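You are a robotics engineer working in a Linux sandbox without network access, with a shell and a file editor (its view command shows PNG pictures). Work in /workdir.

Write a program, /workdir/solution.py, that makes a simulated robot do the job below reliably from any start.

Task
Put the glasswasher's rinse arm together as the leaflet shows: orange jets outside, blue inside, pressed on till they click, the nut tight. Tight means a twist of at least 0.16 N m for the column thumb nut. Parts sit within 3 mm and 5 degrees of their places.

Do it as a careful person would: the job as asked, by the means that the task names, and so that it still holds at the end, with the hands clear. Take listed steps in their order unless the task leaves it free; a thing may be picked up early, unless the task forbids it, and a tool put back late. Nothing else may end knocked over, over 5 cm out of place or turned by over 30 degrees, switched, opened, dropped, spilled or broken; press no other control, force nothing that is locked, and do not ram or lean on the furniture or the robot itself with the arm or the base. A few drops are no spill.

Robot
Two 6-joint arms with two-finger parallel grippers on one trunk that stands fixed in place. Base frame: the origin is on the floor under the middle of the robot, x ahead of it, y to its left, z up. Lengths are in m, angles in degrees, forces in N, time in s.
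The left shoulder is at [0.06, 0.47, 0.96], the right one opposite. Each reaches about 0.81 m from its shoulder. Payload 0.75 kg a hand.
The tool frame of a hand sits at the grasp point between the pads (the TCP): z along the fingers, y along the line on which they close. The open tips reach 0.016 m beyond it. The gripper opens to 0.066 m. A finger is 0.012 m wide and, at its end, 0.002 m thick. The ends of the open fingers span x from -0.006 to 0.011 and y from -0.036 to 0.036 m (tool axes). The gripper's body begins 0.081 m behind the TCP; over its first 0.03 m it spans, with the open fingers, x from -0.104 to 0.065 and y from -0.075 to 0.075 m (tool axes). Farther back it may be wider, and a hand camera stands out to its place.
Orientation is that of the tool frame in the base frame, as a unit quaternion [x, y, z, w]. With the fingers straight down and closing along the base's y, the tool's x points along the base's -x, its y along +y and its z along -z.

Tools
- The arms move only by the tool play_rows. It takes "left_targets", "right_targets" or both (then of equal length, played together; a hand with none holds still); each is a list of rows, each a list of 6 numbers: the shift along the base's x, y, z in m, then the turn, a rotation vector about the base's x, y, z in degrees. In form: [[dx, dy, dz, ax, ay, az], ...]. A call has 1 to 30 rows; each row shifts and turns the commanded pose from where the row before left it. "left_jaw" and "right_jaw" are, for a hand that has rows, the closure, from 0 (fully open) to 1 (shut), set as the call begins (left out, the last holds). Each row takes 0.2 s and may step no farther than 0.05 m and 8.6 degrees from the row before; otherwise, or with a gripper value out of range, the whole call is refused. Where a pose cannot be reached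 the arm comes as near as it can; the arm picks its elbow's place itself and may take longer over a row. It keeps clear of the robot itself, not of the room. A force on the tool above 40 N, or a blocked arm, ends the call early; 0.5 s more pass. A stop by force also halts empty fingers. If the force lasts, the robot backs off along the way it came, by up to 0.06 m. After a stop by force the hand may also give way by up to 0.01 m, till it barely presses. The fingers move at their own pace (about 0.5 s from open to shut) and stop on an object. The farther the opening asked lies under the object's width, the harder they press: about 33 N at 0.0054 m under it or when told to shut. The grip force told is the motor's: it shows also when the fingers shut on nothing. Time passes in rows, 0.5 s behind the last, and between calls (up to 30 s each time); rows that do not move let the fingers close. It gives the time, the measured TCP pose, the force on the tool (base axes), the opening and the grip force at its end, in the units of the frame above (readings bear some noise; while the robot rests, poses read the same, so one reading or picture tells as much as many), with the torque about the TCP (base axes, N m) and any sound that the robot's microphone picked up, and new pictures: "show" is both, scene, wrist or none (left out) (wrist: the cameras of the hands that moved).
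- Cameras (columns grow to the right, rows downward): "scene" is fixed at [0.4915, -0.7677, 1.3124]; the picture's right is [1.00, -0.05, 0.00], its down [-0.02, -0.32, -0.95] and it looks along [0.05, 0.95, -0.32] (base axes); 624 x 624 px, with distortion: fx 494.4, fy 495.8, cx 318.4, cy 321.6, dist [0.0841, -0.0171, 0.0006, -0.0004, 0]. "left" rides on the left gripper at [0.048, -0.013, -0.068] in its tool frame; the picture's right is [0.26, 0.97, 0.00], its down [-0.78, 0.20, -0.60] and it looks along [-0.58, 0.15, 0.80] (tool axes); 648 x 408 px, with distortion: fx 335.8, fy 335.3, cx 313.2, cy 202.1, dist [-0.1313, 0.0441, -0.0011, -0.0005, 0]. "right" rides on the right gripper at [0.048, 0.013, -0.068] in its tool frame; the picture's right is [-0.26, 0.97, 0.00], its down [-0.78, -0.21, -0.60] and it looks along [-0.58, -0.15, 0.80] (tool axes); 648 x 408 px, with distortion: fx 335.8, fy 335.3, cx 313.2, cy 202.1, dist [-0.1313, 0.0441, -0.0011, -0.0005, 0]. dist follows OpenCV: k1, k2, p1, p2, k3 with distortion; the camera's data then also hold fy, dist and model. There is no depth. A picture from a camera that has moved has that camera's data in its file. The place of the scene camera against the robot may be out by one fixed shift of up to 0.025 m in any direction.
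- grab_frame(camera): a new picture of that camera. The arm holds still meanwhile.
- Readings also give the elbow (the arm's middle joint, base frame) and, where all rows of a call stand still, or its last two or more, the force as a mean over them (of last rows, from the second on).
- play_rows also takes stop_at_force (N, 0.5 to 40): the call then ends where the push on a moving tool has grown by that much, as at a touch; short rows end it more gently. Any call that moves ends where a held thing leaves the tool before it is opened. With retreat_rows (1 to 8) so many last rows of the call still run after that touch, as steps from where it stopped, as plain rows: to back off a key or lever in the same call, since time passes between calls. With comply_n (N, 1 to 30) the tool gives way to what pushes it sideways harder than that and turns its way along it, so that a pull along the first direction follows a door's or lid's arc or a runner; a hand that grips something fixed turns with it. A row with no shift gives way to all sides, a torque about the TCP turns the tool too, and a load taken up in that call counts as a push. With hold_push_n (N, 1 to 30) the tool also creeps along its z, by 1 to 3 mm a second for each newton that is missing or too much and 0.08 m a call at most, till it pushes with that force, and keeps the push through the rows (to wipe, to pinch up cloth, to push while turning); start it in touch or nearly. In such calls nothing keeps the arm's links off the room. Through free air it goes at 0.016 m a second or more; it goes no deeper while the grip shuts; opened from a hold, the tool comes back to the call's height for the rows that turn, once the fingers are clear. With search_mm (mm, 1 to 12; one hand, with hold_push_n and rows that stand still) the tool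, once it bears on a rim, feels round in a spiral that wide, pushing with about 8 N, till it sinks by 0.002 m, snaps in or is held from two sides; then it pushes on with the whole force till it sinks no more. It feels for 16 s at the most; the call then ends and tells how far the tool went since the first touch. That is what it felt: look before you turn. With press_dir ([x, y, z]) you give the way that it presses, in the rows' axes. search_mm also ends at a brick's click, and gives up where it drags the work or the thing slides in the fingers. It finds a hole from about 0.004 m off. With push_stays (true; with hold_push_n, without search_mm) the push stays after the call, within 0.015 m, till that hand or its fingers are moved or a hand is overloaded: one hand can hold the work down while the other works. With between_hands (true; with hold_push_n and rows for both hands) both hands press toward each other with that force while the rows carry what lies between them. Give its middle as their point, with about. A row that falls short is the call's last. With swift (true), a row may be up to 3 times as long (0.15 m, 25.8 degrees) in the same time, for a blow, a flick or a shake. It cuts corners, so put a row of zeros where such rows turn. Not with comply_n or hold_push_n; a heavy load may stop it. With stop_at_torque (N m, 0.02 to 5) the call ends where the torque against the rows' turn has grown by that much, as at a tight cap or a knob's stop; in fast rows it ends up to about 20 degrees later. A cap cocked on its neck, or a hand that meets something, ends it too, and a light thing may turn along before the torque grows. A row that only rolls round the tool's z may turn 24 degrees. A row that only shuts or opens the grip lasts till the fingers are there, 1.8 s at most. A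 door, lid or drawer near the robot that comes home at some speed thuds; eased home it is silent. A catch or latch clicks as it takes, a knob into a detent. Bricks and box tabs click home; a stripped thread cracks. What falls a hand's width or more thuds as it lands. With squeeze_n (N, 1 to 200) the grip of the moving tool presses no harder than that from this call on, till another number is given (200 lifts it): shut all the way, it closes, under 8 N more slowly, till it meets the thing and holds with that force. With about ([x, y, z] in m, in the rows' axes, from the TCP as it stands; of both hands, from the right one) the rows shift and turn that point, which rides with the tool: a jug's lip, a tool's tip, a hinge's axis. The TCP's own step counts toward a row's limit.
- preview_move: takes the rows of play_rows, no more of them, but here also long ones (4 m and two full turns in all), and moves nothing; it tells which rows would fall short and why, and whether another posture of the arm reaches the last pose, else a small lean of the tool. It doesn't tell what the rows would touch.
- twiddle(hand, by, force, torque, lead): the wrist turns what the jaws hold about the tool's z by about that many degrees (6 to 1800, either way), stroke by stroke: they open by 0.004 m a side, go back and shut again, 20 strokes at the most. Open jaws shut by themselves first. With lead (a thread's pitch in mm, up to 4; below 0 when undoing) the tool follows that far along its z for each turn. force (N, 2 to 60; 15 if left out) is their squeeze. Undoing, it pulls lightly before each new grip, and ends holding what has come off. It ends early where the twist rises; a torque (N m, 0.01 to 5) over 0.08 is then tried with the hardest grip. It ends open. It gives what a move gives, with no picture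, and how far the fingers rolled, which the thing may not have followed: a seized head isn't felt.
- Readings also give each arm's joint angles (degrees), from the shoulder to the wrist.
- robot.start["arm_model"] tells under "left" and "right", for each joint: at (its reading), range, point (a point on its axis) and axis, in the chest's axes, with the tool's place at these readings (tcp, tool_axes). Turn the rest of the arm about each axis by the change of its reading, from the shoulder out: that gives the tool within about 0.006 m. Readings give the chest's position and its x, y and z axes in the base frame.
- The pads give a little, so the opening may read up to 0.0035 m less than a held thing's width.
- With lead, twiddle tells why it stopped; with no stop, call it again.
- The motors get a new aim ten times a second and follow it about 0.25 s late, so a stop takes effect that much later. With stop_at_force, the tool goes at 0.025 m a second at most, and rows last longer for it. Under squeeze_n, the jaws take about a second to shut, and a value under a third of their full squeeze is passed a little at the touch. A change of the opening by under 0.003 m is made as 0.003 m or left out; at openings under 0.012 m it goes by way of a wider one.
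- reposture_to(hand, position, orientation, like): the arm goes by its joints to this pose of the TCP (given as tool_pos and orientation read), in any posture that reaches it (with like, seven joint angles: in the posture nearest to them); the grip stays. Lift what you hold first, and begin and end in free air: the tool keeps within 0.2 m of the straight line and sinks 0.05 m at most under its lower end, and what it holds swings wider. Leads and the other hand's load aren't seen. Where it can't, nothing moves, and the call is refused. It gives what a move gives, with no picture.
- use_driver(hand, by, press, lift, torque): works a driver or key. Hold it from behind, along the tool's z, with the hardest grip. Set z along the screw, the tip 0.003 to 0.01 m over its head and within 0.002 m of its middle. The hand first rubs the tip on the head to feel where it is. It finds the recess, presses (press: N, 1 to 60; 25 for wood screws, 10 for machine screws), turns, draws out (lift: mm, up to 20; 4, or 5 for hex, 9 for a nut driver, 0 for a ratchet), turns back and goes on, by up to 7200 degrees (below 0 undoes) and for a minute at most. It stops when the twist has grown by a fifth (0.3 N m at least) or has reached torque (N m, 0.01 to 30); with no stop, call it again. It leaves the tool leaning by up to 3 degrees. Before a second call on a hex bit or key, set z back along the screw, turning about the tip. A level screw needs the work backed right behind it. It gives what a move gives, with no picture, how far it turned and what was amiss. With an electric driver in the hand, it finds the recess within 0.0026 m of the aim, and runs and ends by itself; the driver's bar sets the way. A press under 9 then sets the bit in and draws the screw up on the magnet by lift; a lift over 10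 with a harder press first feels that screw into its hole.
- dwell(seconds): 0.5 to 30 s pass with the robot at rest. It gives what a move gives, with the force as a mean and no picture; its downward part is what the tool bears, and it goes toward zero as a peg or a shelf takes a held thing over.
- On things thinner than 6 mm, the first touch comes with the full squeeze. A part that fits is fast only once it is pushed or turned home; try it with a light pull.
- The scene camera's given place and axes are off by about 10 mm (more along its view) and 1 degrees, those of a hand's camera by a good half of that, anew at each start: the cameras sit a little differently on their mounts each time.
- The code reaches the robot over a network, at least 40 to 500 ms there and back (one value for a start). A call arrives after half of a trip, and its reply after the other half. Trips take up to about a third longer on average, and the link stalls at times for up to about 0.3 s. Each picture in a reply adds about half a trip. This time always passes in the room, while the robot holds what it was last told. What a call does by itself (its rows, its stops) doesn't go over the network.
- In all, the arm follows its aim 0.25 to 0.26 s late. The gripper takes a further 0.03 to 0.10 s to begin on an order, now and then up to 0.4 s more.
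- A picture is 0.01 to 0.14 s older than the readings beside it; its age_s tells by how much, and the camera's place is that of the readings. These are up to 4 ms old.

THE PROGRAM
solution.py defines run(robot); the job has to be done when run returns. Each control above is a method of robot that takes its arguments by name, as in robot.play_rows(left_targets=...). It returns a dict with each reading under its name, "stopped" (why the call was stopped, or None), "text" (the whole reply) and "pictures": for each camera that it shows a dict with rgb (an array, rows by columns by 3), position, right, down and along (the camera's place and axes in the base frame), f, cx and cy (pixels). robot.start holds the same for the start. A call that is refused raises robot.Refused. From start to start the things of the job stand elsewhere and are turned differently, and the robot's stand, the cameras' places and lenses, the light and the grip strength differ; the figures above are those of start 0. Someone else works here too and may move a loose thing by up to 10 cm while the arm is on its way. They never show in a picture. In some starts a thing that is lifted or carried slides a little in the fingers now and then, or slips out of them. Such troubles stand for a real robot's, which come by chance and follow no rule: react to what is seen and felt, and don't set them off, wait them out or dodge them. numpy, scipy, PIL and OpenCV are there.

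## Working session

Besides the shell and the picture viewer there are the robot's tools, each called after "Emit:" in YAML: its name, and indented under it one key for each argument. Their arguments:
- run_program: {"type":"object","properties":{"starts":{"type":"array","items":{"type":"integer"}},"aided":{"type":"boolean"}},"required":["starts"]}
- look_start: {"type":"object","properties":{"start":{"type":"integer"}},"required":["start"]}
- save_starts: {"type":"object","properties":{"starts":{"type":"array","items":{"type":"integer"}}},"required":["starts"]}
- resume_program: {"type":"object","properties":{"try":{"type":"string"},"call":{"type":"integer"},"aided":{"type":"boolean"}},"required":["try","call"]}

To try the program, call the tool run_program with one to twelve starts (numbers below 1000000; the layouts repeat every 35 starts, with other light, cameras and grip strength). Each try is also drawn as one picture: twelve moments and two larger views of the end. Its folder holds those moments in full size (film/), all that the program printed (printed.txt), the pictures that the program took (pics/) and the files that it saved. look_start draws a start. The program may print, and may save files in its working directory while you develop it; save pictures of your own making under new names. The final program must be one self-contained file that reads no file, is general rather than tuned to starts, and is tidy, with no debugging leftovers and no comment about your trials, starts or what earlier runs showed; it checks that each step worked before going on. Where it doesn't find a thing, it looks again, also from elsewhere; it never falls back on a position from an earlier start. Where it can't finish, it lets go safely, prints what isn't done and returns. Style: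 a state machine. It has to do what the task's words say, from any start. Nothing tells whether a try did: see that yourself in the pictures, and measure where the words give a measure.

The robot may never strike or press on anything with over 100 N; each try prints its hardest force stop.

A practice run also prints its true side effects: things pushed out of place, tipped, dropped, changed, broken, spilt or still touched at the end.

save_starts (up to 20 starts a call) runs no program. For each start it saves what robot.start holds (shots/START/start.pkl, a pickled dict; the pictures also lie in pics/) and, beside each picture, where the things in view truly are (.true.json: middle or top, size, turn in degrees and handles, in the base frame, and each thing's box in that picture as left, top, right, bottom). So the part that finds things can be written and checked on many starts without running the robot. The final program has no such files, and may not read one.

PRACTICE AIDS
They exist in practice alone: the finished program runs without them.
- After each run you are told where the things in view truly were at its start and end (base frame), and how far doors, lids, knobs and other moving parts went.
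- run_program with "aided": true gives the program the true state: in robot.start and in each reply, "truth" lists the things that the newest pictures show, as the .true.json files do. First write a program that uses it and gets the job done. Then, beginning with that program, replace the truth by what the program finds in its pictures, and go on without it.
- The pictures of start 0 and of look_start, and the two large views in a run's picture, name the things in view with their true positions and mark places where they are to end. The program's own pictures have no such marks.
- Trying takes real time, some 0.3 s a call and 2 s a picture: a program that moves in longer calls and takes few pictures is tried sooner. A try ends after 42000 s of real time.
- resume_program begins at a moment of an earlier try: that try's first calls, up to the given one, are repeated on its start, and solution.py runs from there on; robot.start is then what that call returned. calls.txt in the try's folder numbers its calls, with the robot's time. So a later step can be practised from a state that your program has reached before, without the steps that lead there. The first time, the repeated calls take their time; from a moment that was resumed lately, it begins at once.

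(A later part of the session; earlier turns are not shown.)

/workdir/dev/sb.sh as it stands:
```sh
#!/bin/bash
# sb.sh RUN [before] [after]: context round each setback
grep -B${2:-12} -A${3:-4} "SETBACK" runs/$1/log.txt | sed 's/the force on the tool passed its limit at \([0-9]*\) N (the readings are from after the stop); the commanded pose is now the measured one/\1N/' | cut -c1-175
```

```bash
cd /workdir && for s in 712 713 714 719; do echo "#### $s"; dev/sb.sh 029_start$s 12 1 | grep -v -E " settle " | cut -c1-165; done
```

```text
#### 712
  44 126s l release   r5 [409.5 107.2 1002.8] F[-9 9 -6] w49.0   
== verify white ring t=126 cpu=51
     assembly True [413.9 110.3 911.4] t0.3 [413.6 109.9 911.4] y-0.0 s0.74 n296   TRUE [406 111 960] y22 t0 
     inplace white ring True d [1.0 0.3 -0.9] s0.76 n69 c0.93   TRUE [406 110 954] y-60 t0
== choose white ring t=126 cpu=52
== look_closely rinse arm t=126 cpu=52
  45 131s l travel    r16 [509.5 50.9 999.7] F[-12 15 -5] w66.0   
     find rinse arm True [538.5 40.6 912.9] t0.0 h93 s0.73 c0.95   TRUE [530 40 925] y-88 t0
== pick rinse arm t=131 cpu=52
     PICK left cost 6.7 hold p30 at [539 41 913] yaw -67 pitch 30 open 58 q[-38 45 49 -14 63 33] seat None room 0
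  46 142s l travel    r22 [530.9 55.9 990.4] F[-0 0 3] w58.0   
     near [548.1 38.8 915.8] t0.0 d [9.5 -1.8 2.8 -0.0 0.0 1.3] s0.24 n232   TRUE [546 -10 925] y-87 t0
!! SETBACK the rinse arm is not where it was
== recover rinse arm t=142 cpu=57
#### 713
     settled [1.3 -0.7 5.8]
  50 136s l set_jaws  r3 [523.7 146.3 943.1] F[6 -2 4] w40.9   
  51 137s l glide     r1 [522.0 147.2 947.2] F[-12 7 -6] w40.9   
  52 138s l glide     r6 [522.3 150.3 992.4] F[-22 12 -8] w40.9   
     held [7.2 -0.1 30.1] p7.7 ay0.1 taken [7.3 0.0 29.6] p7.9 s0.54 n146 [521.7 153.3 961.6] t0.2   TRUE [517 152 975] y-100 t1
== carry rinse arm t=138 cpu=63
     PLACE left cost 2.3 hold p8 at [399 85 960] yaw 5 pitch 8 open 58 q[-50 29 62 4 86 -57] seat col
== thread_on rinse arm t=138 cpu=63
  53 142s l travel    r14 [462.7 134.3 1022.8] F[-8 5 -5] w0.0 stopped in row 6 (left hand): the held thing left the tool; the commanded pose is now the measured one
!! SETBACK the rinse arm slipped out of the left hand
== recover rinse arm t=142 cpu=63
#### 714
== verify red collar t=610 cpu=97
     assembly True [429.0 183.8 911.9] t0.1 [428.9 183.8 911.9] y-89.2 s0.76 n439   TRUE [427 183 960] y75 t0   TRUE [427 182 973] y91 t0
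     inplace red collar True d [0.6 -0.3 -0.7] s0.86 n72 c0.75   TRUE [428 183 991] y-20 t0
== choose red collar t=610 cpu=98
== look_closely thumb nut t=610 cpu=98
  276 615s l park      r12 [296.9 470.2 1161.0] F[7 -0 6] w41.5   
  277 619s r travel    r18 [483.0 -13.0 986.0] F[-15 -14 -4] w66.0   
     find thumb nut True [496.5 29.0 918.9] t0.0 h0 s0.76 c0.67   TRUE [493 28 919] y-52 t0
== pick thumb nut t=619 cpu=99
     PICK right cost 34.4 hold p38 at [497 29 919] yaw 75 pitch 37 open 46 q[43 46 52 23 53 -44] seat None room 0
  278 625s r travel    r4 [492.1 6.7 973.6] F[4 5 4] w46.0   
     near [496.5 29.0 921.9] t0.0 d [0.0 0.0 3.0 0.0 0.0 0.0] s0.00 n82   TRUE [454 -19 919] y-56 t0
!! SETBACK the thumb nut is not where it was
== recover thumb nut t=625 cpu=102
#### 719
  193 399s l press     r3 [515.1 203.4 994.6] F[8 -5 23] w14.6   
  193 399s r press     r3 [307.6 69.5 1000.5] F[5 9 21] w14.6   
  194 400s l press     r3 [514.8 203.8 993.6] F[-3 2 22] w13.9   
  194 400s r press     r3 [307.7 68.6 998.8] F[2 4 21] w14.6   
  195 402s l press     r3 [515.0 204.0 992.8] F[10 -7 30] w13.9   
  195 402s r press     r3 [308.3 68.1 996.9] F[6 12 29] w14.3   
  196 403s l press     r3 [514.6 204.5 992.7] F[-8 6 24] w13.9   
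  196 403s r press     r3 [308.8 67.3 996.7] F[-4 -8 22] w14.3   
  197 404s l press     r3 [514.5 204.8 992.5] F[-2 0 33] w13.9   
  197 404s r press     r3 [308.9 66.9 994.8] F[-4 -4 27] w14.6   
  198 405s l press     r3 [514.5 204.0 992.8] F[-7 4 0] w13.9 stopped in row 3 (left hand): 40N  
  198 405s r press     r3 [308.0 67.3 995.1] F[6 9 6] w14.6 stopped in row 3 (left hand): 40N  
!! SETBACK the right hand's move ended early (stopped in row 3 (left hand): 40N)
== recover orange jet t=405 cpu=78
```

```bash
cd /workdir && ls && wc -l src/* && cat dev/build.py && (test -d src_029 || cp -r src src_029) && ls STOP 2>/dev/null
```

```text
ck
data
dev
pics
runs
shots
solution.py
src
src_020
src_021
src_023
src_025
src_027
src_028
start0
    16 src/00_head.py
   155 src/10_geometry.py
   123 src/20_camera.py
   199 src/30_hand.py
   182 src/40_calibration.py
   237 src/50_shapes.py
   191 src/60_finding.py
   420 src/70_planning.py
   152 src/75_scene.py
   174 src/80_moving.py
   150 src/85_seeing.py
   601 src/90_job.py
  2600 total
import glob,sys
src=''.join(open(f).read() for f in sorted(glob.glob('/workdir/src/*.py'))).rstrip()+'\n'
open('/workdir/dev/lib.py','w').write(src)
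if 'final' in sys.argv: open('/workdir/solution.py','w').write(src)
if 'trace' in sys.argv: open('/workdir/solution.py','w').write(src+open('/workdir/dev/trace.py').read())
if 'inject' in sys.argv: open('/workdir/solution.py','a').write(open('/workdir/dev/inject.py').read())
```

```bash
cd /workdir && cat src/00_head* src/10_geometry* src/20_camera* src/30_hand*
```

```text
"""Puts the glasswasher's rinse arm together as the leaflet shows."""
import collections
import functools
import itertools
import math

import cv2
import numpy as np
from scipy.optimize import least_squares
from scipy.spatial.transform import Rotation

cv2.setNumThreads(1)
MM = 0.001
DEG = math.pi / 180


# ------------------------------------------------------------------ geometry

UP = np.array([0.0, 0.0, 1.0])
FINGERS_DOWN = np.diag([-1.0, 1.0, -1.0])


def rot_x(a):
    c, s = math.cos(a), math.sin(a)
    return np.array([[1, 0, 0], [0, c, -s], [0, s, c]])


def rot_y(a):
    c, s = math.cos(a), math.sin(a)
    return np.array([[c, 0, s], [0, 1, 0], [-s, 0, c]])


def rot_z(a):
    c, s = math.cos(a), math.sin(a)
    return np.array([[c, -s, 0], [s, c, 0], [0, 0, 1]])


def rot_of(vector):
    return cv2.Rodrigues(np.asarray(vector, float).reshape(3, 1))[0]


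def vector_of(rotation):
    return Rotation.from_matrix(rotation).as_rotvec()


def unit(v):
    return v / (np.linalg.norm(v, axis=-1, keepdims=True) + 1e-12)


def angle_between(a, b):
    return math.acos(np.clip(unit(np.asarray(a, float)) @ unit(np.asarray(b, float)), -1, 1))


def wrap(a):
    return (a + math.pi) % (2 * math.pi) - math.pi


def heading(v):
    return math.atan2(v[1], v[0])


def level(angle):
    return np.array([math.cos(angle), math.sin(angle), 0.0])


def turn_onto(a, b):
    """The smallest rotation that takes direction a to direction b."""
    axis = np.cross(a, b)
    if np.linalg.norm(axis) < 1e-9:
        axis = np.cross(a, [1, 0, 0] if abs(unit(a)[0]) < 0.9 else [0, 1, 0])
    return rot_of(unit(axis) * angle_between(a, b))


def frame(rotation=None, position=(0, 0, 0)):
    pose = np.eye(4)
    if rotation is not None:
        pose[:3, :3] = rotation
    pose[:3, 3] = position
    return pose


def inverse(pose):
    return frame(pose[:3, :3].T, -pose[:3, :3].T @ pose[:3, 3])


def carry(pose, points):
    return np.asarray(points) @ pose[:3, :3].T + pose[:3, 3]


def shifted(poses, shift):
    moved = np.array(poses, float)
    moved[..., :3, 3] += shift
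    return moved


def nudged(pose, step):
    """The pose after a shift (step[:3]) and a turn (step[3:]) about its own origin, both in outer axes."""
    return frame(rot_of(step[3:6]) @ pose[:3, :3], pose[:3, 3] + step[:3])


def step_between(a, b):
    return np.r_[b[:3, 3] - a[:3, 3], vector_of(b[:3, :3] @ a[:3, :3].T)]


def attitude(yaw, pitch=0.0, roll=0.0):
    """Fingers down with the camera looking along yaw, then raised that way by pitch and sideways by roll."""
    return rot_z(yaw) @ rot_y(-pitch) @ rot_x(roll) @ FINGERS_DOWN


def slopes_of(function, x, steps):
    """A function's value and its Jacobian, by forward differences."""
    value = function(x)
    return value, np.stack([(function(x + d) - value) / d.sum() for d in np.diag(steps)], -1)


def newton_step(residuals, x, steps):
    value, slopes = slopes_of(residuals, x, steps)
    return x - steps * np.linalg.lstsq(slopes * steps, value, rcond=None)[0]


# ------------------------------------------------------------------ the arms' kinematics

SHOULDERS = {'left': np.array([0.06, 0.47, 0.96]), 'right': np.array([0.06, -0.47, 0.96])}
UPPER_ARM = np.array([0.05955, 0.0, 0.3])
FOREARM = 0.3
WRIST_TO_TCP = 0.1998
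JOINT_MIN = np.radians([-170, -100, 20, -150, 8, -168])
JOINT_MAX = np.radians([170, 68, 170, 150, 124.5, 168])


def chain(side, q):
    """The tool's pose, and a point on and the direction of each joint's axis."""
    waist = rot_z(q[0])
    upper = waist @ rot_y(q[1])
    fore = upper @ rot_y(q[2])
    rolled = fore @ rot_z(q[3])
    hand = rolled @ rot_y(q[4])
    shoulder = SHOULDERS[side]
    elbow = shoulder + upper @ UPPER_ARM
    wrist = elbow + FOREARM * fore[:, 2]
    tool = frame(hand @ rot_z(q[5]), wrist + WRIST_TO_TCP * hand[:, 2])
    points = np.array([shoulder, shoulder, elbow, elbow, wrist, wrist])
    axes = np.array([UP, upper[:, 1], fore[:, 1], fore[:, 2], hand[:, 1], hand[:, 2]])
    return tool, points, axes


def forward(side, q):
    return chain(side, q)[0]


def jacobian(side, q, point=(0, 0, 0)):
    tool, points, axes = chain(side, q)
    return np.vstack([np.cross(axes, carry(tool, point) - points).T, axes.T])


def solve_joints(side, poses):
    """Elbow-up joint angles for a tool pose or an array of them; NaN where the wrist is out of reach."""
    x, y, z = np.moveaxis(poses[..., :3, 3] - WRIST_TO_TCP * poses[..., :3, 2] - SHOULDERS[side], -1, 0)
    upper, kink = math.hypot(UPPER_ARM[0], UPPER_ARM[2]), math.atan2(UPPER_ARM[0], UPPER_ARM[2])
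    cosine = (x * x + y * y + z * z - upper ** 2 - FOREARM ** 2) / (2 * upper * FOREARM)
    bend = np.arccos(np.where(np.abs(cosine) <= 1, cosine, np.nan))
    waist = np.arctan2(y, x)
    lean = np.arctan2(np.hypot(x, y), z) - np.arctan2(FOREARM * np.sin(bend), upper + FOREARM * cosine)
    cw, sw, cf, sf = (f(a)[..., None] for a in (waist, lean + bend) for f in (np.cos, np.sin))
    outward = cw * poses[..., 0, :3] + sw * poses[..., 1, :3]
    wx, wz = cf * outward - sf * poses[..., 2, :3], sf * outward + cf * poses[..., 2, :3]
    wy = cw * poses[..., 1, :3] - sw * poses[..., 0, :3]
    return np.stack([waist, lean - kink, bend + kink, np.arctan2(wy[..., 2], wx[..., 2]),
                     np.arccos(np.clip(wz[..., 2], -1, 1)), np.arctan2(wz[..., 1], -wz[..., 0])], -1)


# ------------------------------------------------------------------ pictures

OTHER, GREEN, WOOD, PALE, BLUE, ORANGE, RED = range(7)


def colours_of(rgb):
    """The colour of each pixel. Warm tones are pale, wood or orange by their saturation against the top's."""
    hue, saturation, value = cv2.split(cv2.cvtColor(cv2.GaussianBlur(rgb, (0, 0), 1.0), cv2.COLOR_RGB2HSV))
    warm = (hue >= 7) & (hue <= 32) & (value >= 70)
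    wood = np.median(np.r_[saturation[warm & (saturation > 60)][::20], np.full(100, 105)])
    tests = {GREEN: (hue >= 55) & (hue <= 99) & (saturation >= 35) & (value >= 35),
             PALE: (saturation < 0.55 * wood) & (value >= 60),
             WOOD: warm & (saturation <= wood + 38),
             ORANGE: warm,
             BLUE: (hue >= 100) & (hue <= 125) & (saturation >= 70) & (value >= 40),
             RED: ((hue < 7) | (hue >= 170)) & (saturation >= 90) & (value >= 40)}
    return np.select(list(tests.values()), list(tests), OTHER).astype(np.uint8)


class View:
    """A hand camera's picture, with the joint readings and the opening at which it was taken."""

    def __init__(self, hand, picture):
        self.hand = hand
        self.q = hand.q.copy()
        self.opening = hand.opening
        self.rgb = np.ascontiguousarray(picture['rgb'][:, :, :3])
        self.size = np.array(self.rgb.shape[1::-1])
        self.focal = np.array([picture['f'], picture.get('fy', picture['f'])], float)
        self.centre = np.array([picture['cx'], picture['cy']], float)
        self.lens = np.array(picture.get('dist', np.zeros(5)), float)
        self.locate()

    def locate(self):
        self.tool = self.hand.pose_at(self.q)
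        self.camera = self.tool @ self.hand.mount

    @property
    def eye(self):
        return self.camera[:3, 3]

    def hidden(self):
        return finger_mask(self, 3)

    def colours(self):
        return colours_of(self.rgb)

    def tones(self):
        return cv2.GaussianBlur(self.rgb.astype(np.int16) * 16, (0, 0), 0.6)

    def grain(self):
        """The edges' directions as vectors of twice their angle, blurred, with weak and strong edges nearly alike."""
        gx, gy = (cv2.Sobel(self.tones, cv2.CV_32F, *order, scale=1 / 128) for order in ((1, 0), (0, 1)))
        doubled = np.dstack([(gx * gx - gy * gy).sum(2), 2 * (gx * gy).sum(2)])
        power = np.linalg.norm(doubled, axis=2, keepdims=True)
        doubled *= (self.hidden == 0)[..., None] * 1000 / (power + 150)
        return cv2.GaussianBlur(doubled, (0, 0), 1.5).astype(np.int16)

    def pixels(self, local):
        """Pixels of points in camera axes; far outside the picture for points that the lens can't see."""
        depth = np.maximum(local[..., 2], 1e-4)
        x, y = local[..., 0] / depth, local[..., 1] / depth
        r2 = x * x + y * y
        shrink = np.sqrt(np.minimum(1, 2.6 / (r2 + 1e-12)))
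        x, y, r2 = x * shrink, y * shrink, np.minimum(r2, 2.6)
        k1, k2, p1, p2, k3 = self.lens
        radial = 1 + r2 * (k1 + r2 * (k2 + r2 * k3))
        bent = np.stack([x * radial + 2 * p1 * x * y + p2 * (r2 + 2 * x * x),
                         y * radial + p1 * (r2 + 2 * y * y) + 2 * p2 * x * y], -1)
        return bent * self.focal + self.centre

    def project(self, points):
        return self.pixels((np.asarray(points) - self.eye) @ self.camera[:3, :3])

    def local_rays(self, uv):
        matrix = np.array([[self.focal[0], 0, self.centre[0]], [0, self.focal[1], self.centre[1]], [0, 0, 1]])
        flat = cv2.undistortPointsIter(np.asarray(uv, float).reshape(-1, 1, 2), matrix, self.lens,
                                       None, None, (cv2.TERM_CRITERIA_COUNT, 12, 0)).reshape(-1, 2)
        return np.c_[flat, np.ones(len(flat))]

    def on_plane(self, uv, height):
        rays = self.local_rays(uv) @ self.camera[:3, :3].T
        return self.eye + rays * ((height - self.eye[2]) / np.minimum(rays[:, 2], -1e-3))[:, None]

    def inside(self, uv, margin=2):
        return np.all((uv >= margin) & (uv <= self.size - 1 - margin), -1)


def sample(image, uv):
    """Bilinear samples of an image at an array of pixels."""
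    flat = np.asarray(uv, np.float32).reshape(-1, 2)
    count = len(flat)
    grid = np.zeros((count // 1000 + 1, 1000, 2), np.float32)
    grid.reshape(-1, 2)[:count] = flat
    values = cv2.remap(image, grid, None, cv2.INTER_LINEAR, borderMode=cv2.BORDER_REPLICATE)
    return values.reshape((-1,) + image.shape[2:])[:count].reshape(uv.shape[:-1] + image.shape[2:])


def edge_strengths(view, uv, normals, reach):
    """How sharply the colour changes along each normal, at whole pixels from -reach to reach."""
    across = np.arange(-reach - 0.5, reach + 1)[None, :, None] * normals[:, None, :]
    along = (normals[:, ::-1] * [-1, 1])[:, None, :]
    colours = sum(sample(view.tones, uv[:, None, :] + across + k * along) for k in (-1.2, 0, 1.2)) / 48
    return np.linalg.norm(np.diff(colours, axis=1), axis=2)


def nearest_edges(strengths, spread):
    """Per row the offset of the strongest edge near the middle, and its strength."""
    reach = strengths.shape[1] // 2
    inner = strengths[:, 1:-1]
    peaks = (inner >= strengths[:, :-2]) & (inner >= strengths[:, 2:])
    offsets = np.arange(1 - reach, reach)
    best = (np.sqrt(inner) * peaks * np.exp(-0.5 * (offsets / spread) ** 2)).argmax(1)
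    rows = np.arange(len(best))
    a, b, c = (strengths[rows, best + k] for k in range(3))
    fraction = np.clip(0.5 * (c - a) / np.maximum(2 * b - a - c, 1e-6), -0.5, 0.5)
    return offsets[best] + fraction, b * peaks[rows, best]


# ------------------------------------------------------------------ one arm with its hand and camera

FULL_OPENING = 0.066
# Each joint rests somewhere in a band round its command: friction sets the width, weight the middle.
LAG_HALF_BAND = np.radians([0.12, 0.55, 0.42, 0.2, 0.21, 0.18])
LAG_MIDDLE = np.radians([0.0, -0.7, -0.35, 0.0, -0.1, 0.0])
LAG_PER_TORQUE = np.radians([0.25, 0.3, 0.34, 1.6, 0.65, 2.2])
SAG_AT_REST = np.radians([0.0, -0.6, -0.33, 0.0, -0.1, 0.0])
ROW_TURN = 8.2 * DEG
ROLL_TURN = 23 * DEG


def nominal_mount(side):
    s = 1 if side == 'left' else -1
    axes = np.array([[0.2565 * s, 0.9665, 0], [-0.776, 0.2058 * s, -0.5965], [-0.5765, 0.153 * s, 0.8026]]).T
    return frame(Rotation.from_matrix(axes).as_matrix(), [0.0475, -0.013 * s, -0.0675])


def lifted(q, angle):
    """The joint readings with the whole arm raised at its shoulder."""
    return q - np.eye(6)[1] * angle


class Hand:
    """Takes true poses in the base frame and turns them into rows for the robot."""

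    def __init__(self, rig, side, start):
        self.rig, self.side = rig, side
        self.set_errors(np.zeros(15))
        self.read(start)
        self.middle = LAG_MIDDLE.copy()
        self.sense = np.zeros(6)
        self.load = None
        self.shunned = []
        self.recover_command()

    def set_errors(self, errors):
        """Six joint offsets, the shift of the arm's foot, and the shift and turn of the camera on its mount."""
        self.errors = np.array(errors)
        self.mount = nominal_mount(self.side) @ frame(rot_of(errors[12:15]), errors[9:12])

    def read(self, reply):
        q = np.radians(reply[self.side + '_joint angles'])[[0, 1, 3, 4, 5, 6]]
        if self.side == 'left':
            q = q * [-1, 1, 1, -1, 1, -1]
        told = frame(Rotation.from_quat(reply[self.side + '_orientation']).as_matrix(), reply[self.side + '_tool_pos'])
        weights = np.array([1 / (0.08 * MM)] * 3 + [1 / (0.05 * DEG)] * 3)
        system = np.vstack([jacobian(self.side, q) * weights[:, None], np.eye(6) / (0.035 * DEG)])
        misfit = np.r_[step_between(forward(self.side, q), told) * weights, np.zeros(6)]
        self.q = q + np.linalg.lstsq(system, misfit, rcond=None)[0]
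        self.opening = float(reply[self.side + '_gripper_width'])
        self.grip_force = float(reply[self.side + '_gripper_force'])
        self.force = np.array(reply[self.side + '_force'], float)
        _, points, axes = chain(self.side, self.q)
        self.torques = np.cross(axes, points[4] - points) @ self.force + axes @ reply[self.side + '_moment']

    def recover_command(self):
        """Works out from the motors' torques where the robot holds its command, as after a stop."""
        self.command = self.q + SAG_AT_REST - LAG_PER_TORQUE * self.torques

    def pose_at(self, q):
        return shifted(forward(self.side, q + self.errors[:6]), self.errors[6:9])

    @property
    def pose(self):
        return self.pose_at(self.q)

    @property
    def tied(self):
        """Whether the hand holds a part that sits on its seat."""
        return bool(self.load and self.load.part.mounted)

    def joints_for(self, poses):
        """Joint readings at which the tool truly has a pose, or each of some poses; NaN where out of reach."""
        q = solve_joints(self.side, shifted(poses, -self.errors[6:9])) - self.errors[:6]
        return np.where(np.all((q >= JOINT_MIN) & (q <= JOINT_MAX), -1, keepdims=True), q, np.nan)

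    def commands_along(self, path):
        """Commands that make the joints follow a path, allowing for the friction band of each."""
        commands, last = [], self.q
        lag = self.command - self.q
        for q in path:
            moving = np.abs(q - last) > 0.05 * DEG
            self.sense = np.where(moving, np.sign(q - last), self.sense)
            lag = np.where(moving, self.middle + self.sense * LAG_HALF_BAND, lag)
            last = np.where(moving, q, last)
            commands.append(last + lag)
        return commands

    def rows_for(self, commands):
        """Rows through the commands, split where a step is too long, with the command that each row ends on."""
        rows, ends, last = [], [], self.command
        for command in commands:
            turn = ROLL_TURN if np.allclose(command[:5], last[:5]) else 8.5 * DEG
            for pieces in itertools.count(1):
                qs = np.linspace(last, command, pieces + 1)
                poses = [forward(self.side, q) for q in qs]
                steps = np.array([step_between(a, b) for a, b in zip(poses, poses[1:])])
                if np.linalg.norm(steps[:, :3], axis=1).max() < 0.048 and \
                        np.linalg.norm(steps[:, 3:], axis=1).max() < turn:
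                    break
            rows += [[*map(float, s[:3]), *map(float, np.degrees(s[3:]))] for s in steps]
            ends += list(qs[1:])
            last = command
        return rows, ends

    def learn_lag(self, before):
        """Follows the middle of each friction band, from the joints that have just moved in free air."""
        moved = (self.q - before) * self.sense > 0.2 * DEG
        seen = self.command - self.q - self.sense * LAG_HALF_BAND
        self.middle = np.where(moved, self.middle + 0.5 * (seen - self.middle), self.middle)

    def path_by_joints(self, goal, start=None, speed=0.2):
        start = self.q if start is None else start
        marks = [self.pose_at(q) for q in np.linspace(start, goal, 7)]
        steps = np.array([step_between(a, b) for a, b in zip(marks, marks[1:])])
        rows = 6 * max(np.linalg.norm(steps[:, :3], axis=1).max() / (0.2 * speed),
                       np.linalg.norm(steps[:, 3:], axis=1).max() / (0.95 * ROW_TURN))
        return list(np.linspace(start, goal, max(1, math.ceil(rows)) + 1)[1:])

    def path_straight(self, goal, start=None, speed=0.1):
        """Joint readings along a straight move of the tool; None if any of it is out of reach."""
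        start = self.pose if start is None else start
        step = step_between(start, goal)
        rows = max(1, math.ceil(max(np.linalg.norm(step[:3]) / (0.2 * speed), np.linalg.norm(step[3:]) / ROW_TURN)))
        path = [self.joints_for(nudged(start, step * (k + 1) / rows)) for k in range(rows)]
        return None if np.isnan(path).any() else path

    def path_up(self, rise):
        return self.path_straight(shifted(self.pose, UP * rise)) or self.path_by_joints(lifted(self.q, rise / 0.4))


class Rig:
    """The robot's two arms: sends their calls, keeps their readings and counts the jets that are heard to latch."""

    def __init__(self, robot):
        self.robot = robot
        self.reply = robot.start
        self.latched = 0
        self.hands = {side: Hand(self, side, robot.start) for side in SHOULDERS}

    def call(self, control, **arguments):
        self.reply = getattr(self.robot, control)(**arguments)
        heard = str(self.reply.get('heard'))
        self.latched += heard.count('snap') + heard.count('click') - heard.count('pop')
        for hand in self.hands.values():
            if hand.side + '_tool_pos' in self.reply:
                hand.read(self.reply)
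        return self.reply

    def view(self, hand):
        return View(hand, self.reply['pictures'][hand.side])

    def fell_short(self):
        return bool(self.reply.get('stopped')) or 'out of reach' in self.reply['text']

    def play(self, commands, openings=None, rest=0, look=False, **options):
        """Plays each hand's commands (a dict by hand) together; False if the robot ended the move early."""
        plans = {hand: hand.rows_for(path) for hand, path in commands.items()}
        length = max(len(rows) for rows, _ in plans.values()) + rest
        for first in range(0, length, 30):
            count = min(30, length - first)
            arguments = dict(options)
            for hand, (rows, ends) in plans.items():
                arguments[hand.side + '_targets'] = (rows[first:first + count] + [[0.0] * 6] * count)[:count]
                if openings and hand in openings:
                    arguments[hand.side + '_jaw'] = float(np.clip(1 - openings[hand] / FULL_OPENING, 0, 1))
            if look and first + count == length:
                arguments['show'] = 'wrist'
            self.call('play_rows', **arguments)
            if self.fell_short():
                for hand in plans:
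                    hand.recover_command()
                return False
            for hand, (_, ends) in plans.items():
                if ends:
                    hand.command = ends[min(first + count, len(ends)) - 1]
        return True

    def take_command(self, hand):
        """Tells the robot anew where to hold a hand, so that both agree on it. Only in free air."""
        tool = forward(hand.side, hand.command)
        try:
            self.call('reposture_to', hand=hand.side, position=tool[:3, 3].tolist(),
                      orientation=Rotation.from_matrix(tool[:3, :3]).as_quat().tolist(),
                      like=list(self.reply[hand.side + '_joint angles']))
        except self.robot.Refused:
            hand.recover_command()

    def follow(self, paths, free=True, **options):
        """Moves each hand's joints along its path (a dict by hand)."""
        before = {hand: (path[-2] if len(path) > 1 else hand.q) for hand, path in paths.items() if path}
        done = self.play({hand: hand.commands_along(path) for hand, path in paths.items()}, **options)
        if done and free:
            for hand, q in before.items():
                hand.learn_lag(q)
        return done
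```

```bash
cd /workdir && cat src/40_* src/50_*
```

```text
# ------------------------------------------------------------------ self-calibration

TABLE = 0.9
BOARD_THICKNESS = 0.012
BOARD = TABLE + BOARD_THICKNESS
ERROR_SPREAD = np.r_[np.radians([1.0, 0.3, 0.3, 1.8, 1.8, 1.5]), [0.001] * 3, [0.006] * 3, [0.5 * DEG] * 3]

# One finger in tool axes, y counted outward from the inner face of its tip.
FINGER_TIP = np.array([[8.1, 0, 15.8], [-1.3, -0.1, 15.55], [8.5, 2.2, 15.2], [-1.3, 2.2, 15.2]]) * MM
FINGER_KNUCKLE = np.array([[19.1, 6.05, -39.2], [-21.66, 5.59, -40], [18.96, 25.41, -37.33], [-21, 25, -38]]) * MM
FINGER_ROOT = np.array([[28, 6.4, -48], [-25, 6.5, -49], [28, 28, -46], [-25, 28, -46],
                        [32, 8, -62], [-30, 8, -64], [32, 32, -62], [-30, 32, -62]]) * MM
FINGER_EDGES = [(FINGER_TIP[0], FINGER_TIP[1], np.linspace(0.15, 0.85, 8)),
                (FINGER_TIP[1], FINGER_KNUCKLE[1], np.linspace(0.04, 0.85, 20)),
                (np.array([7.92, 0.75, 18.46]) * MM, FINGER_KNUCKLE[2], np.linspace(0.09, 0.85, 20))]


def both_fingers(points, opening):
    return [(points + [0, opening / 2, 0]) * [1, sign, 1] for sign in (-1, 1)]


def draw_fingers(mask, view, tool, opening):
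    for piece in (np.vstack([FINGER_TIP, FINGER_KNUCKLE]), np.vstack([FINGER_KNUCKLE, FINGER_ROOT])):
        for corners in both_fingers(piece, opening):
            corners = carry(tool, corners)
            between = corners[:, None, None] + np.linspace(0, 1, 6)[:, None] * (corners - corners[:, None])[:, :, None]
            cv2.fillConvexPoly(mask, cv2.convexHull(np.round(view.project(between.reshape(-1, 3))).astype(np.int32)), 1)


def finger_mask(view, margin):
    mask = np.zeros(view.rgb.shape[:2], np.uint8)
    draw_fingers(mask, view, view.tool, view.opening)
    return cv2.dilate(mask, cv2.getStructuringElement(cv2.MORPH_ELLIPSE, (2 * margin + 1,) * 2))


def finger_outline(opening):
    """Points on the open fingers' outline in tool axes, and their neighbours along it."""
    return [np.vstack(both_fingers(np.vstack([a + (t[:, None] + ahead) * (b - a) for a, b, t in FINGER_EDGES]), opening))
            for ahead in (0, 0.01)]


def find_finger_edges(hand, views):
    """Where the open fingers' outline lies in a hand's pictures; moves the camera's mount to match it."""
    view = views[0]
    points, ahead = finger_outline(view.opening)

    def outline(error, pts=points):
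        return view.pixels(carry(inverse(nominal_mount(hand.side) @ frame(rot_of(error[3:]), error[:3])), pts))

    def normals(error):
        uv = outline(error)
        across = unit(outline(error, ahead) - uv)[:, ::-1] * [-1, 1]
        outward = uv.reshape(2, -1, 2) - uv.reshape(2, -1, 2).mean(1, keepdims=True)
        return across * np.sign((across * outward.reshape(-1, 2)).sum(1))[:, None]

    bare = np.mean([np.isin(v.colours, (GREEN, WOOD)) * v.rgb.max(2) for v in views], axis=0, dtype=np.float32)
    bare = cv2.GaussianBlur(np.minimum(bare, 100), (0, 0), 4)
    slope = np.dstack([cv2.Sobel(bare, cv2.CV_32F, 1, 0), cv2.Sobel(bare, cv2.CV_32F, 0, 1)])
    shifts = np.array(list(itertools.product(np.arange(-18, 19, 1.5), np.arange(-18, 19, 1.5), range(-27, 28, 3)))) * MM
    local = carry(inverse(nominal_mount(hand.side)), points)
    normal = normals(np.zeros(6))
    scores = np.concatenate([(sample(slope, view.pixels(local - part[:, None])) * normal).sum((1, 2))
                             for part in np.array_split(shifts, 16)])
    error = np.r_[shifts[scores.argmax()], 0, 0, 0]
    for reach in (12, 6, 3):
        uv, normal = outline(error), normals(error)
        strengths = np.median([edge_strengths(v, uv, normal, reach) for v in views], axis=0)
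        offset, strength = nearest_edges(strengths, 0.7 * reach)
        good = (strength > 5) & view.inside(uv, reach)
        found = uv + offset[:, None] * normal
        error = least_squares(lambda e: np.r_[((outline(e) - found) * normal).sum(1)[good], e / ERROR_SPREAD[9:]],
                              error, loss='soft_l1', f_scale=0.5, x_scale=MM).x
    hand.set_errors(np.r_[hand.errors[:9], error])
    return lambda e: ((outline(e) - found) * normal).sum(1)[good]


def top_down(view, xs, ys, height):
    """The pixel that shows each point of a level grid, and whether it lies in the picture."""
    grid = np.stack([*np.meshgrid(xs, ys, indexing='ij'), np.full((len(xs), len(ys)), height)], -1).astype(np.float32)
    local = (grid - view.eye.astype(np.float32)) @ view.camera[:3, :3].astype(np.float32)
    uv = view.pixels(local).astype(np.float32)
    return uv, view.inside(uv) & (local[..., 2] > 0.02)


def surface_features(view):
    """Marks in the grain of the board and the top: their rays, heights, rough places and descriptors."""
    pitch, height = 0.9 * MM, (TABLE + BOARD) / 2
    middle = view.on_plane([view.size / 2], height)[0]
    xs, ys = (middle[k] + np.arange(-0.27, 0.27, pitch) for k in (0, 1))
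    uv, seen = top_down(view, xs, ys, height)
    seen &= sample(finger_mask(view, 6), uv) == 0
    rgb = sample(view.rgb, uv)
    colours = colours_of(rgb)
    green, wood = (cv2.erode(((colours == c) & seen).astype(np.uint8), np.ones((9, 9))) for c in (GREEN, WOOD))
    usable = (green | wood).astype(np.float32)
    light = np.log(rgb.mean(2, dtype=np.float32) + 10)
    around = cv2.GaussianBlur(light * usable, (0, 0), 8) / (cv2.GaussianBlur(usable, (0, 0), 8) + 1e-4)
    grain = (128 + 127 * np.tanh(cv2.GaussianBlur((light - around) * usable, (0, 0), 0.6) * 14)).astype(np.uint8)
    sift = cv2.SIFT_create(contrastThreshold=0.012, edgeThreshold=14)
    marks = {k.pt: k for k in sift.detect(grain, cv2.erode(green | wood, np.ones((5, 5)))) if k.size < 16}
    marks = sorted(marks.values(), key=lambda k: -k.response * k.size)[:1100]
    if len(marks) < 10:
        return None
    for k in marks:
        k.angle = 0
    marks, descriptors = sift.compute(grain, marks)
    at = np.array([k.pt for k in marks])
    places = np.c_[xs[0] + at[:, 1] * pitch, ys[0] + at[:, 0] * pitch, np.full(len(at), height)]
    heights = np.where(green[tuple(np.round(at[:, ::-1]).astype(int).T)], BOARD, TABLE)
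    return (places - view.eye) @ view.camera[:3, :3], heights, descriptors


def drop_to(camera, rays, heights):
    world = np.einsum('...ij,...j->...i', camera[..., :3, :3], rays)
    return camera[..., :3, 3] + world * ((heights - camera[..., 2, 3]) / world[..., 2])[..., None]


def match_features(views, features, gate):
    """Pairs of marks that show the same spot: both views' numbers, both rays and the spot's height."""
    places = [f and drop_to(v.camera, f[0], f[1])[:, :2].astype(np.float32) for v, f in zip(views, features)]
    matches = []
    for a, b in itertools.combinations([k for k, f in enumerate(features) if f], 2):
        (rays_a, heights_a, marks_a), (rays_b, heights_b, marks_b) = features[a], features[b]
        apart = np.hypot(*(places[a][:, None, k] - places[b][:, k] for k in (0, 1)))
        cost = (marks_a ** 2).sum(1)[:, None] + (marks_b ** 2).sum(1) - 2 * marks_a @ marks_b.T
        cost[(apart > 0.05) | (heights_a[:, None] != heights_b)] = 1e9
        best, two = cost.argmin(1), np.partition(cost, 1, axis=1)[:, :2]
        rows = np.arange(len(best))
        keep = (two[:, 0] < 0.75 * two[:, 1]) & (two[:, 0] < 320 ** 2) & (cost.argmin(0)[best] == rows)
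        ia = rows[keep & (apart[rows, best] < gate)]
        if len(ia) >= 8:
            agree = cv2.estimateAffine2D(places[a][ia] / MM, places[b][best[ia]] / MM, ransacReprojThreshold=3)[1]
            ia = ia[agree.ravel() > 0]
        if len(ia) >= 8:
            matches.append((np.full(len(ia), a), np.full(len(ia), b), rays_a[ia], rays_b[best[ia]], heights_a[ia]))
    return [np.concatenate(column) for column in zip(*matches)]


def calibrate(hands, views):
    """Finds the joints' offsets and the cameras' mounts from overlapping pictures of the level top and board.

    Returns how well the pictures then agree (pixels) and how many matched marks the worse-off hand has.
    """
    finger_misfits = [find_finger_edges(h, [v for v in views if v.hand is h]) for h in hands]
    for view in views:
        view.locate()
    features = [surface_features(v) for v in views]

    def adopt(x):
        for k, hand in enumerate(hands):
            hand.set_errors(x[15 * k:15 * k + 15] + x[-1] * np.eye(15)[8])
        for v in views:
            v.locate()

    def transfer(x):
        adopt(x)
        cameras = np.array([v.camera for v in views])
        spot = drop_to(cameras[first], first_rays, heights)
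        local = np.einsum('nji,nj->ni', cameras[second, :3, :3], spot - cameras[second, :3, 3])
        return (local[:, :2] / local[:, 2:] - second_rays[:, :2] / second_rays[:, 2:]) * views[0].focal

    def residuals(x):
        fingers = [misfit(x[15 * k + 9:15 * k + 15]) / 0.5 for k, misfit in enumerate(finger_misfits)]
        return np.r_[(transfer(x) * weights[:, None]).ravel(), np.concatenate(fingers), x / spread]

    spread = np.r_[ERROR_SPREAD, ERROR_SPREAD, 0.01]
    x = np.r_[hands[0].errors, hands[1].errors, 0]
    misfit = np.zeros(0)
    for gate, scales in ((0.05, (20, 8, 4, 2)), (0.008, (2, 1.2, 1.0))):
        matches = match_features(views, features, gate)
        if not matches:
            return math.inf, 0
        first, second, first_rays, second_rays, heights = matches
        for scale in scales:
            misfit = np.linalg.norm(transfer(x), axis=1)
            weights = 1 / np.hypot(1, misfit / scale) / max(1.2, scale / 2)
            x = newton_step(residuals, x, spread / 1000)
        misfit = np.linalg.norm(transfer(x), axis=1)
    counts = [sum(views[a].hand is h or views[b].hand is h for a, b in zip(first, second)) for h in hands]
    return float(np.median(misfit)), min(counts)


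# ------------------------------------------------------------------ the parts' shapes

SOFT = 'soft'
SIGHT_STEPS = np.r_[0.6, 1.2, 2, 3, 4.5, 6, 8, 10:50:3, 50:130:6] * MM


class Turned:
    """A round piece, from the (radius, height) corners of its section in mm, bottom first and outside second.

    A soft corner shows as an edge only where it is part of the outline.
    """

    def __init__(self, corners):
        self.corners = np.array([c[:2] for c in corners], float) * MM
        self.soft = [len(c) > 2 for c in corners]
        self.outward = unit(np.roll(self.corners, -1, 0) - self.corners)[:, ::-1] * [1, -1]
        self.rims = [self.rim(r, z, int(np.clip(r / (0.4 * MM), 10, 56))) for r, z in self.corners]
        self.cell = 0.1 * MM
        self.first = np.array([0, self.corners[:, 1].min()]) - 8 * self.cell
        cells = np.round((self.corners - self.first) / self.cell).astype(np.int32)
        cells[self.corners[:, 0] == 0, 0] = 0
        section = cv2.fillPoly(np.zeros(cells.max(0)[::-1] + 9, np.uint8), [cells], 1)
        self.core = cv2.erode(section, np.ones((5, 5))) > 0
        self.chunks = [np.vstack([self.rim(*corner, 24)[0] for corner in pair])
                       for pair in zip(self.corners, self.corners[1:]) if pair[1][1] > pair[0][1]]

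    def contains(self, p):
        column = np.minimum((np.hypot(p[..., 0], p[..., 1]) - self.first[0]) / self.cell, self.core.shape[1] - 1)
        row = np.clip((p[..., 2] - self.first[1]) / self.cell, 0, self.core.shape[0] - 1)
        return self.core[row.astype(int), column.astype(int)]

    def rim(self, radius, height, count):
        angles = (np.arange(count) + 0.5) * 2 * math.pi / count
        c, s = np.cos(angles), np.sin(angles)
        return np.c_[radius * c, radius * s, np.full(count, height)], np.c_[-s, c, 0 * c]

    def edges(self, eye):
        """Points and tangents along the rims and along the flanks as seen from the eye."""
        found = []
        ex, ey, ez = eye
        for k, ((radius, height), (points, tangents)) in enumerate(zip(self.corners, self.rims)):
            keep = np.full(len(points), radius > 0)
            if self.soft[k]:
                out = tangents[:, 1] * ex - tangents[:, 0] * ey - radius
                before, after = (out * n[0] + (ez - height) * n[1] for n in self.outward[[k - 1, k]])
                keep &= before * after < 0
            found.append((points[keep], tangents[keep]))
        for (r0, z0), (r1, z1) in zip(self.corners, self.corners[1:]):
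            if z1 - z0 < 2 * MM:
                continue
            cosine = (r0 + (r1 - r0) / (z1 - z0) * (ez - z0)) / max(math.hypot(ex, ey), 1e-6)
            for sign in (-1, 1) if abs(cosine) < 1 else ():
                out = level(math.atan2(ey, ex) + sign * math.acos(cosine))
                found.append(line_points(out * r0 + UP * z0, out * r1 + UP * z1, 2 * MM))
        return found


class Bar:
    """A flat piece, from the corners of its convex outline and its bottom and top, all in mm."""

    def __init__(self, outline, low, high):
        self.outline, self.low, self.high = np.array(outline, float) * MM, low * MM, high * MM
        self.outward = unit(np.roll(self.outline, -1, 0) - self.outline)[:, ::-1] * [1, -1]
        self.lines = [line_points(np.r_[a, z], np.r_[b, z], 5 * MM) for z in (self.low, self.high)
                      for a, b in zip(self.outline, np.roll(self.outline, -1, 0))]
        points = np.vstack([points for points, _ in self.lines])
        middles = np.linspace(-1, 1, 19)[1::2] * points[:, 0].max()
        self.chunks = [points[np.abs(points[:, 0] - x) < 0.7 * (middles[1] - middles[0])] for x in middles]

    def contains(self, points):
        beyond = points[..., :2] @ self.outward.T - (self.outward * self.outline).sum(1)
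        return np.maximum(beyond.max(-1), np.maximum(self.low - points[..., 2], points[..., 2] - self.high)) < -0.3 * MM

    def edges(self, eye):
        return self.lines


class Placed:
    """A piece at some offset from its shape's origin."""

    def __init__(self, piece, offset):
        self.piece, self.offset = piece, np.array(offset)
        self.chunks = [chunk + offset for chunk in piece.chunks]

    def contains(self, points):
        return self.piece.contains(points - self.offset)

    def edges(self, eye):
        return [(points + self.offset, tangents) for points, tangents in self.piece.edges(eye - self.offset)]


def line_points(a, b, spacing):
    count = int(np.clip(np.linalg.norm(b - a) / spacing, 2, 60))
    return a + ((np.arange(count) + 0.5) / count)[:, None] * (b - a), np.tile(unit(b - a), (count, 1))


class Shape:
    """A part's pieces, with z along its axis. Its chunks are convex sets of points that together cover it."""

    def __init__(self, *pieces):
        self.pieces = pieces
        self.chunks = [chunk for piece in pieces for chunk in piece.chunks]
        self.skin = np.vstack(self.chunks)
        self.box = self.skin.min(0), self.skin.max(0)
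        self.low, self.high = self.box[0][2], self.box[1][2]
        self.radius = np.hypot(self.skin[:, 0], self.skin[:, 1]).max()

    def hides(self, points, eye):
        """Which of these points (in the part's axes) the part hides from the eye."""
        along = points[:, None] + unit(eye - points)[:, None] * SIGHT_STEPS[:, None]
        near = np.all((along > self.box[0]) & (along < self.box[1]), -1)
        if near.any():
            near[near] = np.any([piece.contains(along[near]) for piece in self.pieces], 0)
        return near.any(1)

    def edges(self, eye):
        return [np.vstack(column) for column in zip(*(edge for piece in self.pieces for edge in piece.edges(eye)))]

    def draw(self, mask, pose, view):
        for chunk in self.chunks:
            outline = cv2.convexHull(np.round(8 * view.project(carry(pose, chunk))).astype(np.int32))
            cv2.fillConvexPoly(mask, outline, 1, shift=3)
        return mask


def washer(radius, bore, height):
    return Shape(Turned([(bore, -height / 2), (radius, -height / 2), (radius, height / 2), (bore, height / 2)]))


COLUMN = Shape(Turned([(0, 0), (63.8, 0, SOFT), (63.6, 11, SOFT), (61.9, 14), (26, 14), (20, 21, SOFT), (20, 35),
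                       (7.3, 36, SOFT), (7.3, 81, SOFT), (4, 85.5, SOFT), (4, 95, SOFT), (3.1, 96), (0, 96)]))
RING = washer(17, 7.45, 11.4)
COLLAR = washer(12.9, 7.5, 9.7)
NUT = Shape(Turned([(4.3, -7.5), (10, -7.5), (10, -3.4, SOFT), (14.8, -3.4), (14.8, 7.5), (4.3, 7.5)]))
JET = Shape(Turned([(0, 0), (4.2, 0, SOFT), (4.2, -10), (7.9, -10), (8.1, 5, SOFT), (5, 10), (1.4, 10),
                    (1.4, 9.5, SOFT), (0, 9.5)]))
SPIGOTS = (-0.125, -0.065, 0.065, 0.125)
HUB = Turned([(8, 0, SOFT), (20.6, 0), (20.6, 26), (8, 26)])
BAR = Bar([(-145.5, -7.5), (-137, -13.5), (137, -13.5), (145.5, -7.5),
           (145.5, 7.5), (137, 13.5), (-137, 13.5), (-145.5, 7.5)], 0.8, 17.4)
SPIGOT = Turned([(0, 17.4), (3.9, 17.4, SOFT), (3.9, 25.2, SOFT), (2.5, 27, SOFT), (1.5, 27), (1.5, 26.5, SOFT), (0, 26.5)])
ARM = Shape(HUB, BAR, *(Placed(SPIGOT, (x, 0, 0)) for x in SPIGOTS))


# ------------------------------------------------------------------ fitting a shape to pictures

def freedom(shift, tilt=0.0, turn=0.0, rise=None, axes=np.eye(3)):
    """The spreads of a pose along and about some axes, as columns of steps: sideways, tilting, turning, rising."""
    spreads = [shift, shift, shift if rise is None else rise, tilt, tilt, turn]
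    return (np.kron(np.eye(2), axes) * spreads)[:, np.nonzero(spreads)[0]]


def seen_edges(shape, pose, view, others=()):
    """The shape's edges that the view shows: their points (part axes), pixels and normals in the picture."""
    eye = carry(inverse(pose), view.eye)
    points, tangents = shape.edges(eye)
    uv = view.project(carry(pose, points))
    keep = view.inside(uv, 3) & (sample(view.hidden, uv) == 0)
    keep[keep] = ~shape.hides(points[keep], eye)
    for other, other_pose in others:
        if np.linalg.norm((other_pose - pose)[:2, 3]) < shape.radius + other.radius + 0.05:
            into = inverse(other_pose)
            keep[keep] = ~other.hides(carry(into @ pose, points[keep]), carry(into, view.eye))
    points, uv = points[keep], uv[keep]
    return points, uv, unit(view.project(carry(pose, points + 1e-4 * tangents[keep])) - uv)[:, ::-1] * [-1, 1]


def slide(shape, guess, views, radius, others=(), plane=np.eye(3)[:2]):
    """The guess, slid in a plane by up to radius to where its edges best match the pictures, and how well."""
    pitch = 2.5 * min(np.linalg.norm(v.eye - guess[:3, 3]) / v.focal[0] for v in views)
    line = np.arange(-round(radius / pitch), round(radius / pitch) + 1) * pitch
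    shifts = np.array([(x, y) for x in line for y in line if math.hypot(x, y) <= radius + pitch]) @ plane
    scores, count = np.zeros(len(shifts)), 1
    for view in views:
        points, uv, normals = seen_edges(shape, guess, view, others)
        keep = slice(None, None, len(points) // 120 + 1)
        doubled = np.c_[normals[keep, 0] ** 2 - normals[keep, 1] ** 2, 2 * normals[keep, 0] * normals[keep, 1]]
        count += len(doubled)
        if len(points):
            moved = view.project(carry(guess, points[keep]).astype(np.float32) + shifts[:, None].astype(np.float32))
            scores += ((sample(view.grain, moved) * doubled).sum(2) * view.inside(moved)).sum(1) / 1000
    best = (scores - np.linalg.norm(shifts, axis=1) / radius).argmax()
    return shifted(guess, shifts[best]), scores[best] / count ** 0.7


class Fit:
    """A shape's pose that best matches the edges in some views, starting from a guess with given freedom."""

    def __init__(self, shape, guess, free, views, others=(), reaches=(12, 8, 5, 3, 3)):
        self.shape, self.guess, self.free, self.views, self.others = shape, guess, free, views, others
        self.x = np.zeros(free.shape[1])
        self.score, self.count, self.doubt = 0.0, 0, np.full(6, np.inf)
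        for reach in reaches:
            if not self.improve(reach):
                return
        self.judge()

    @property
    def pose(self):
        return nudged(self.guess, self.free @ self.x)

    def matches(self, reach):
        pose = self.pose
        for view in self.views:
            points, uv, normals = seen_edges(self.shape, pose, view, self.others)
            if len(points):
                offsets, strengths = nearest_edges(edge_strengths(view, uv, normals, reach + 1), 0.6 * reach)
                yield view, points, uv + offsets[:, None] * normals, normals, offsets, strengths

    def improve(self, reach):
        matches = list(self.matches(reach))
        if not matches:
            return False

        def misfits(x):
            pose = nudged(self.guess, self.free @ x)
            return np.concatenate([((view.project(carry(pose, points)) - found) * normals).sum(1)
                                   for view, points, found, normals, _, _ in matches])

        value, slopes = slopes_of(misfits, self.x, np.full(len(self.x), 1e-3))
        trust = np.concatenate([np.clip((m[5] - 3) / 15, 0, 1) for m in matches])
        scale, step = 0.25 * reach, np.zeros(len(self.x))
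        for widen in (3, 2, 1.4, 1, 1):
            weights = trust / (1 + ((value + slopes @ step) / (scale * widen)) ** 2) ** 2 / (2 * scale) ** 2
            normal = slopes.T @ (slopes * weights[:, None]) + np.eye(len(step))
            step = -np.linalg.solve(normal, slopes.T @ (weights * value) + self.x)
        self.x = self.x + step
        self.doubt = np.sqrt(np.diag(self.free @ np.linalg.inv(normal) @ self.free.T))
        return True

    def judge(self):
        """The score is the share of the shape's visible edges that the pictures bear out."""
        support = [np.clip((m[5] - 3) / 10, 0, 1) * np.exp(-0.5 * (m[4] / 1.2) ** 2) for m in self.matches(3)]
        self.count = sum(map(len, support))
        self.score = float(sum(s.sum() for s in support) / (self.count + 5))
```

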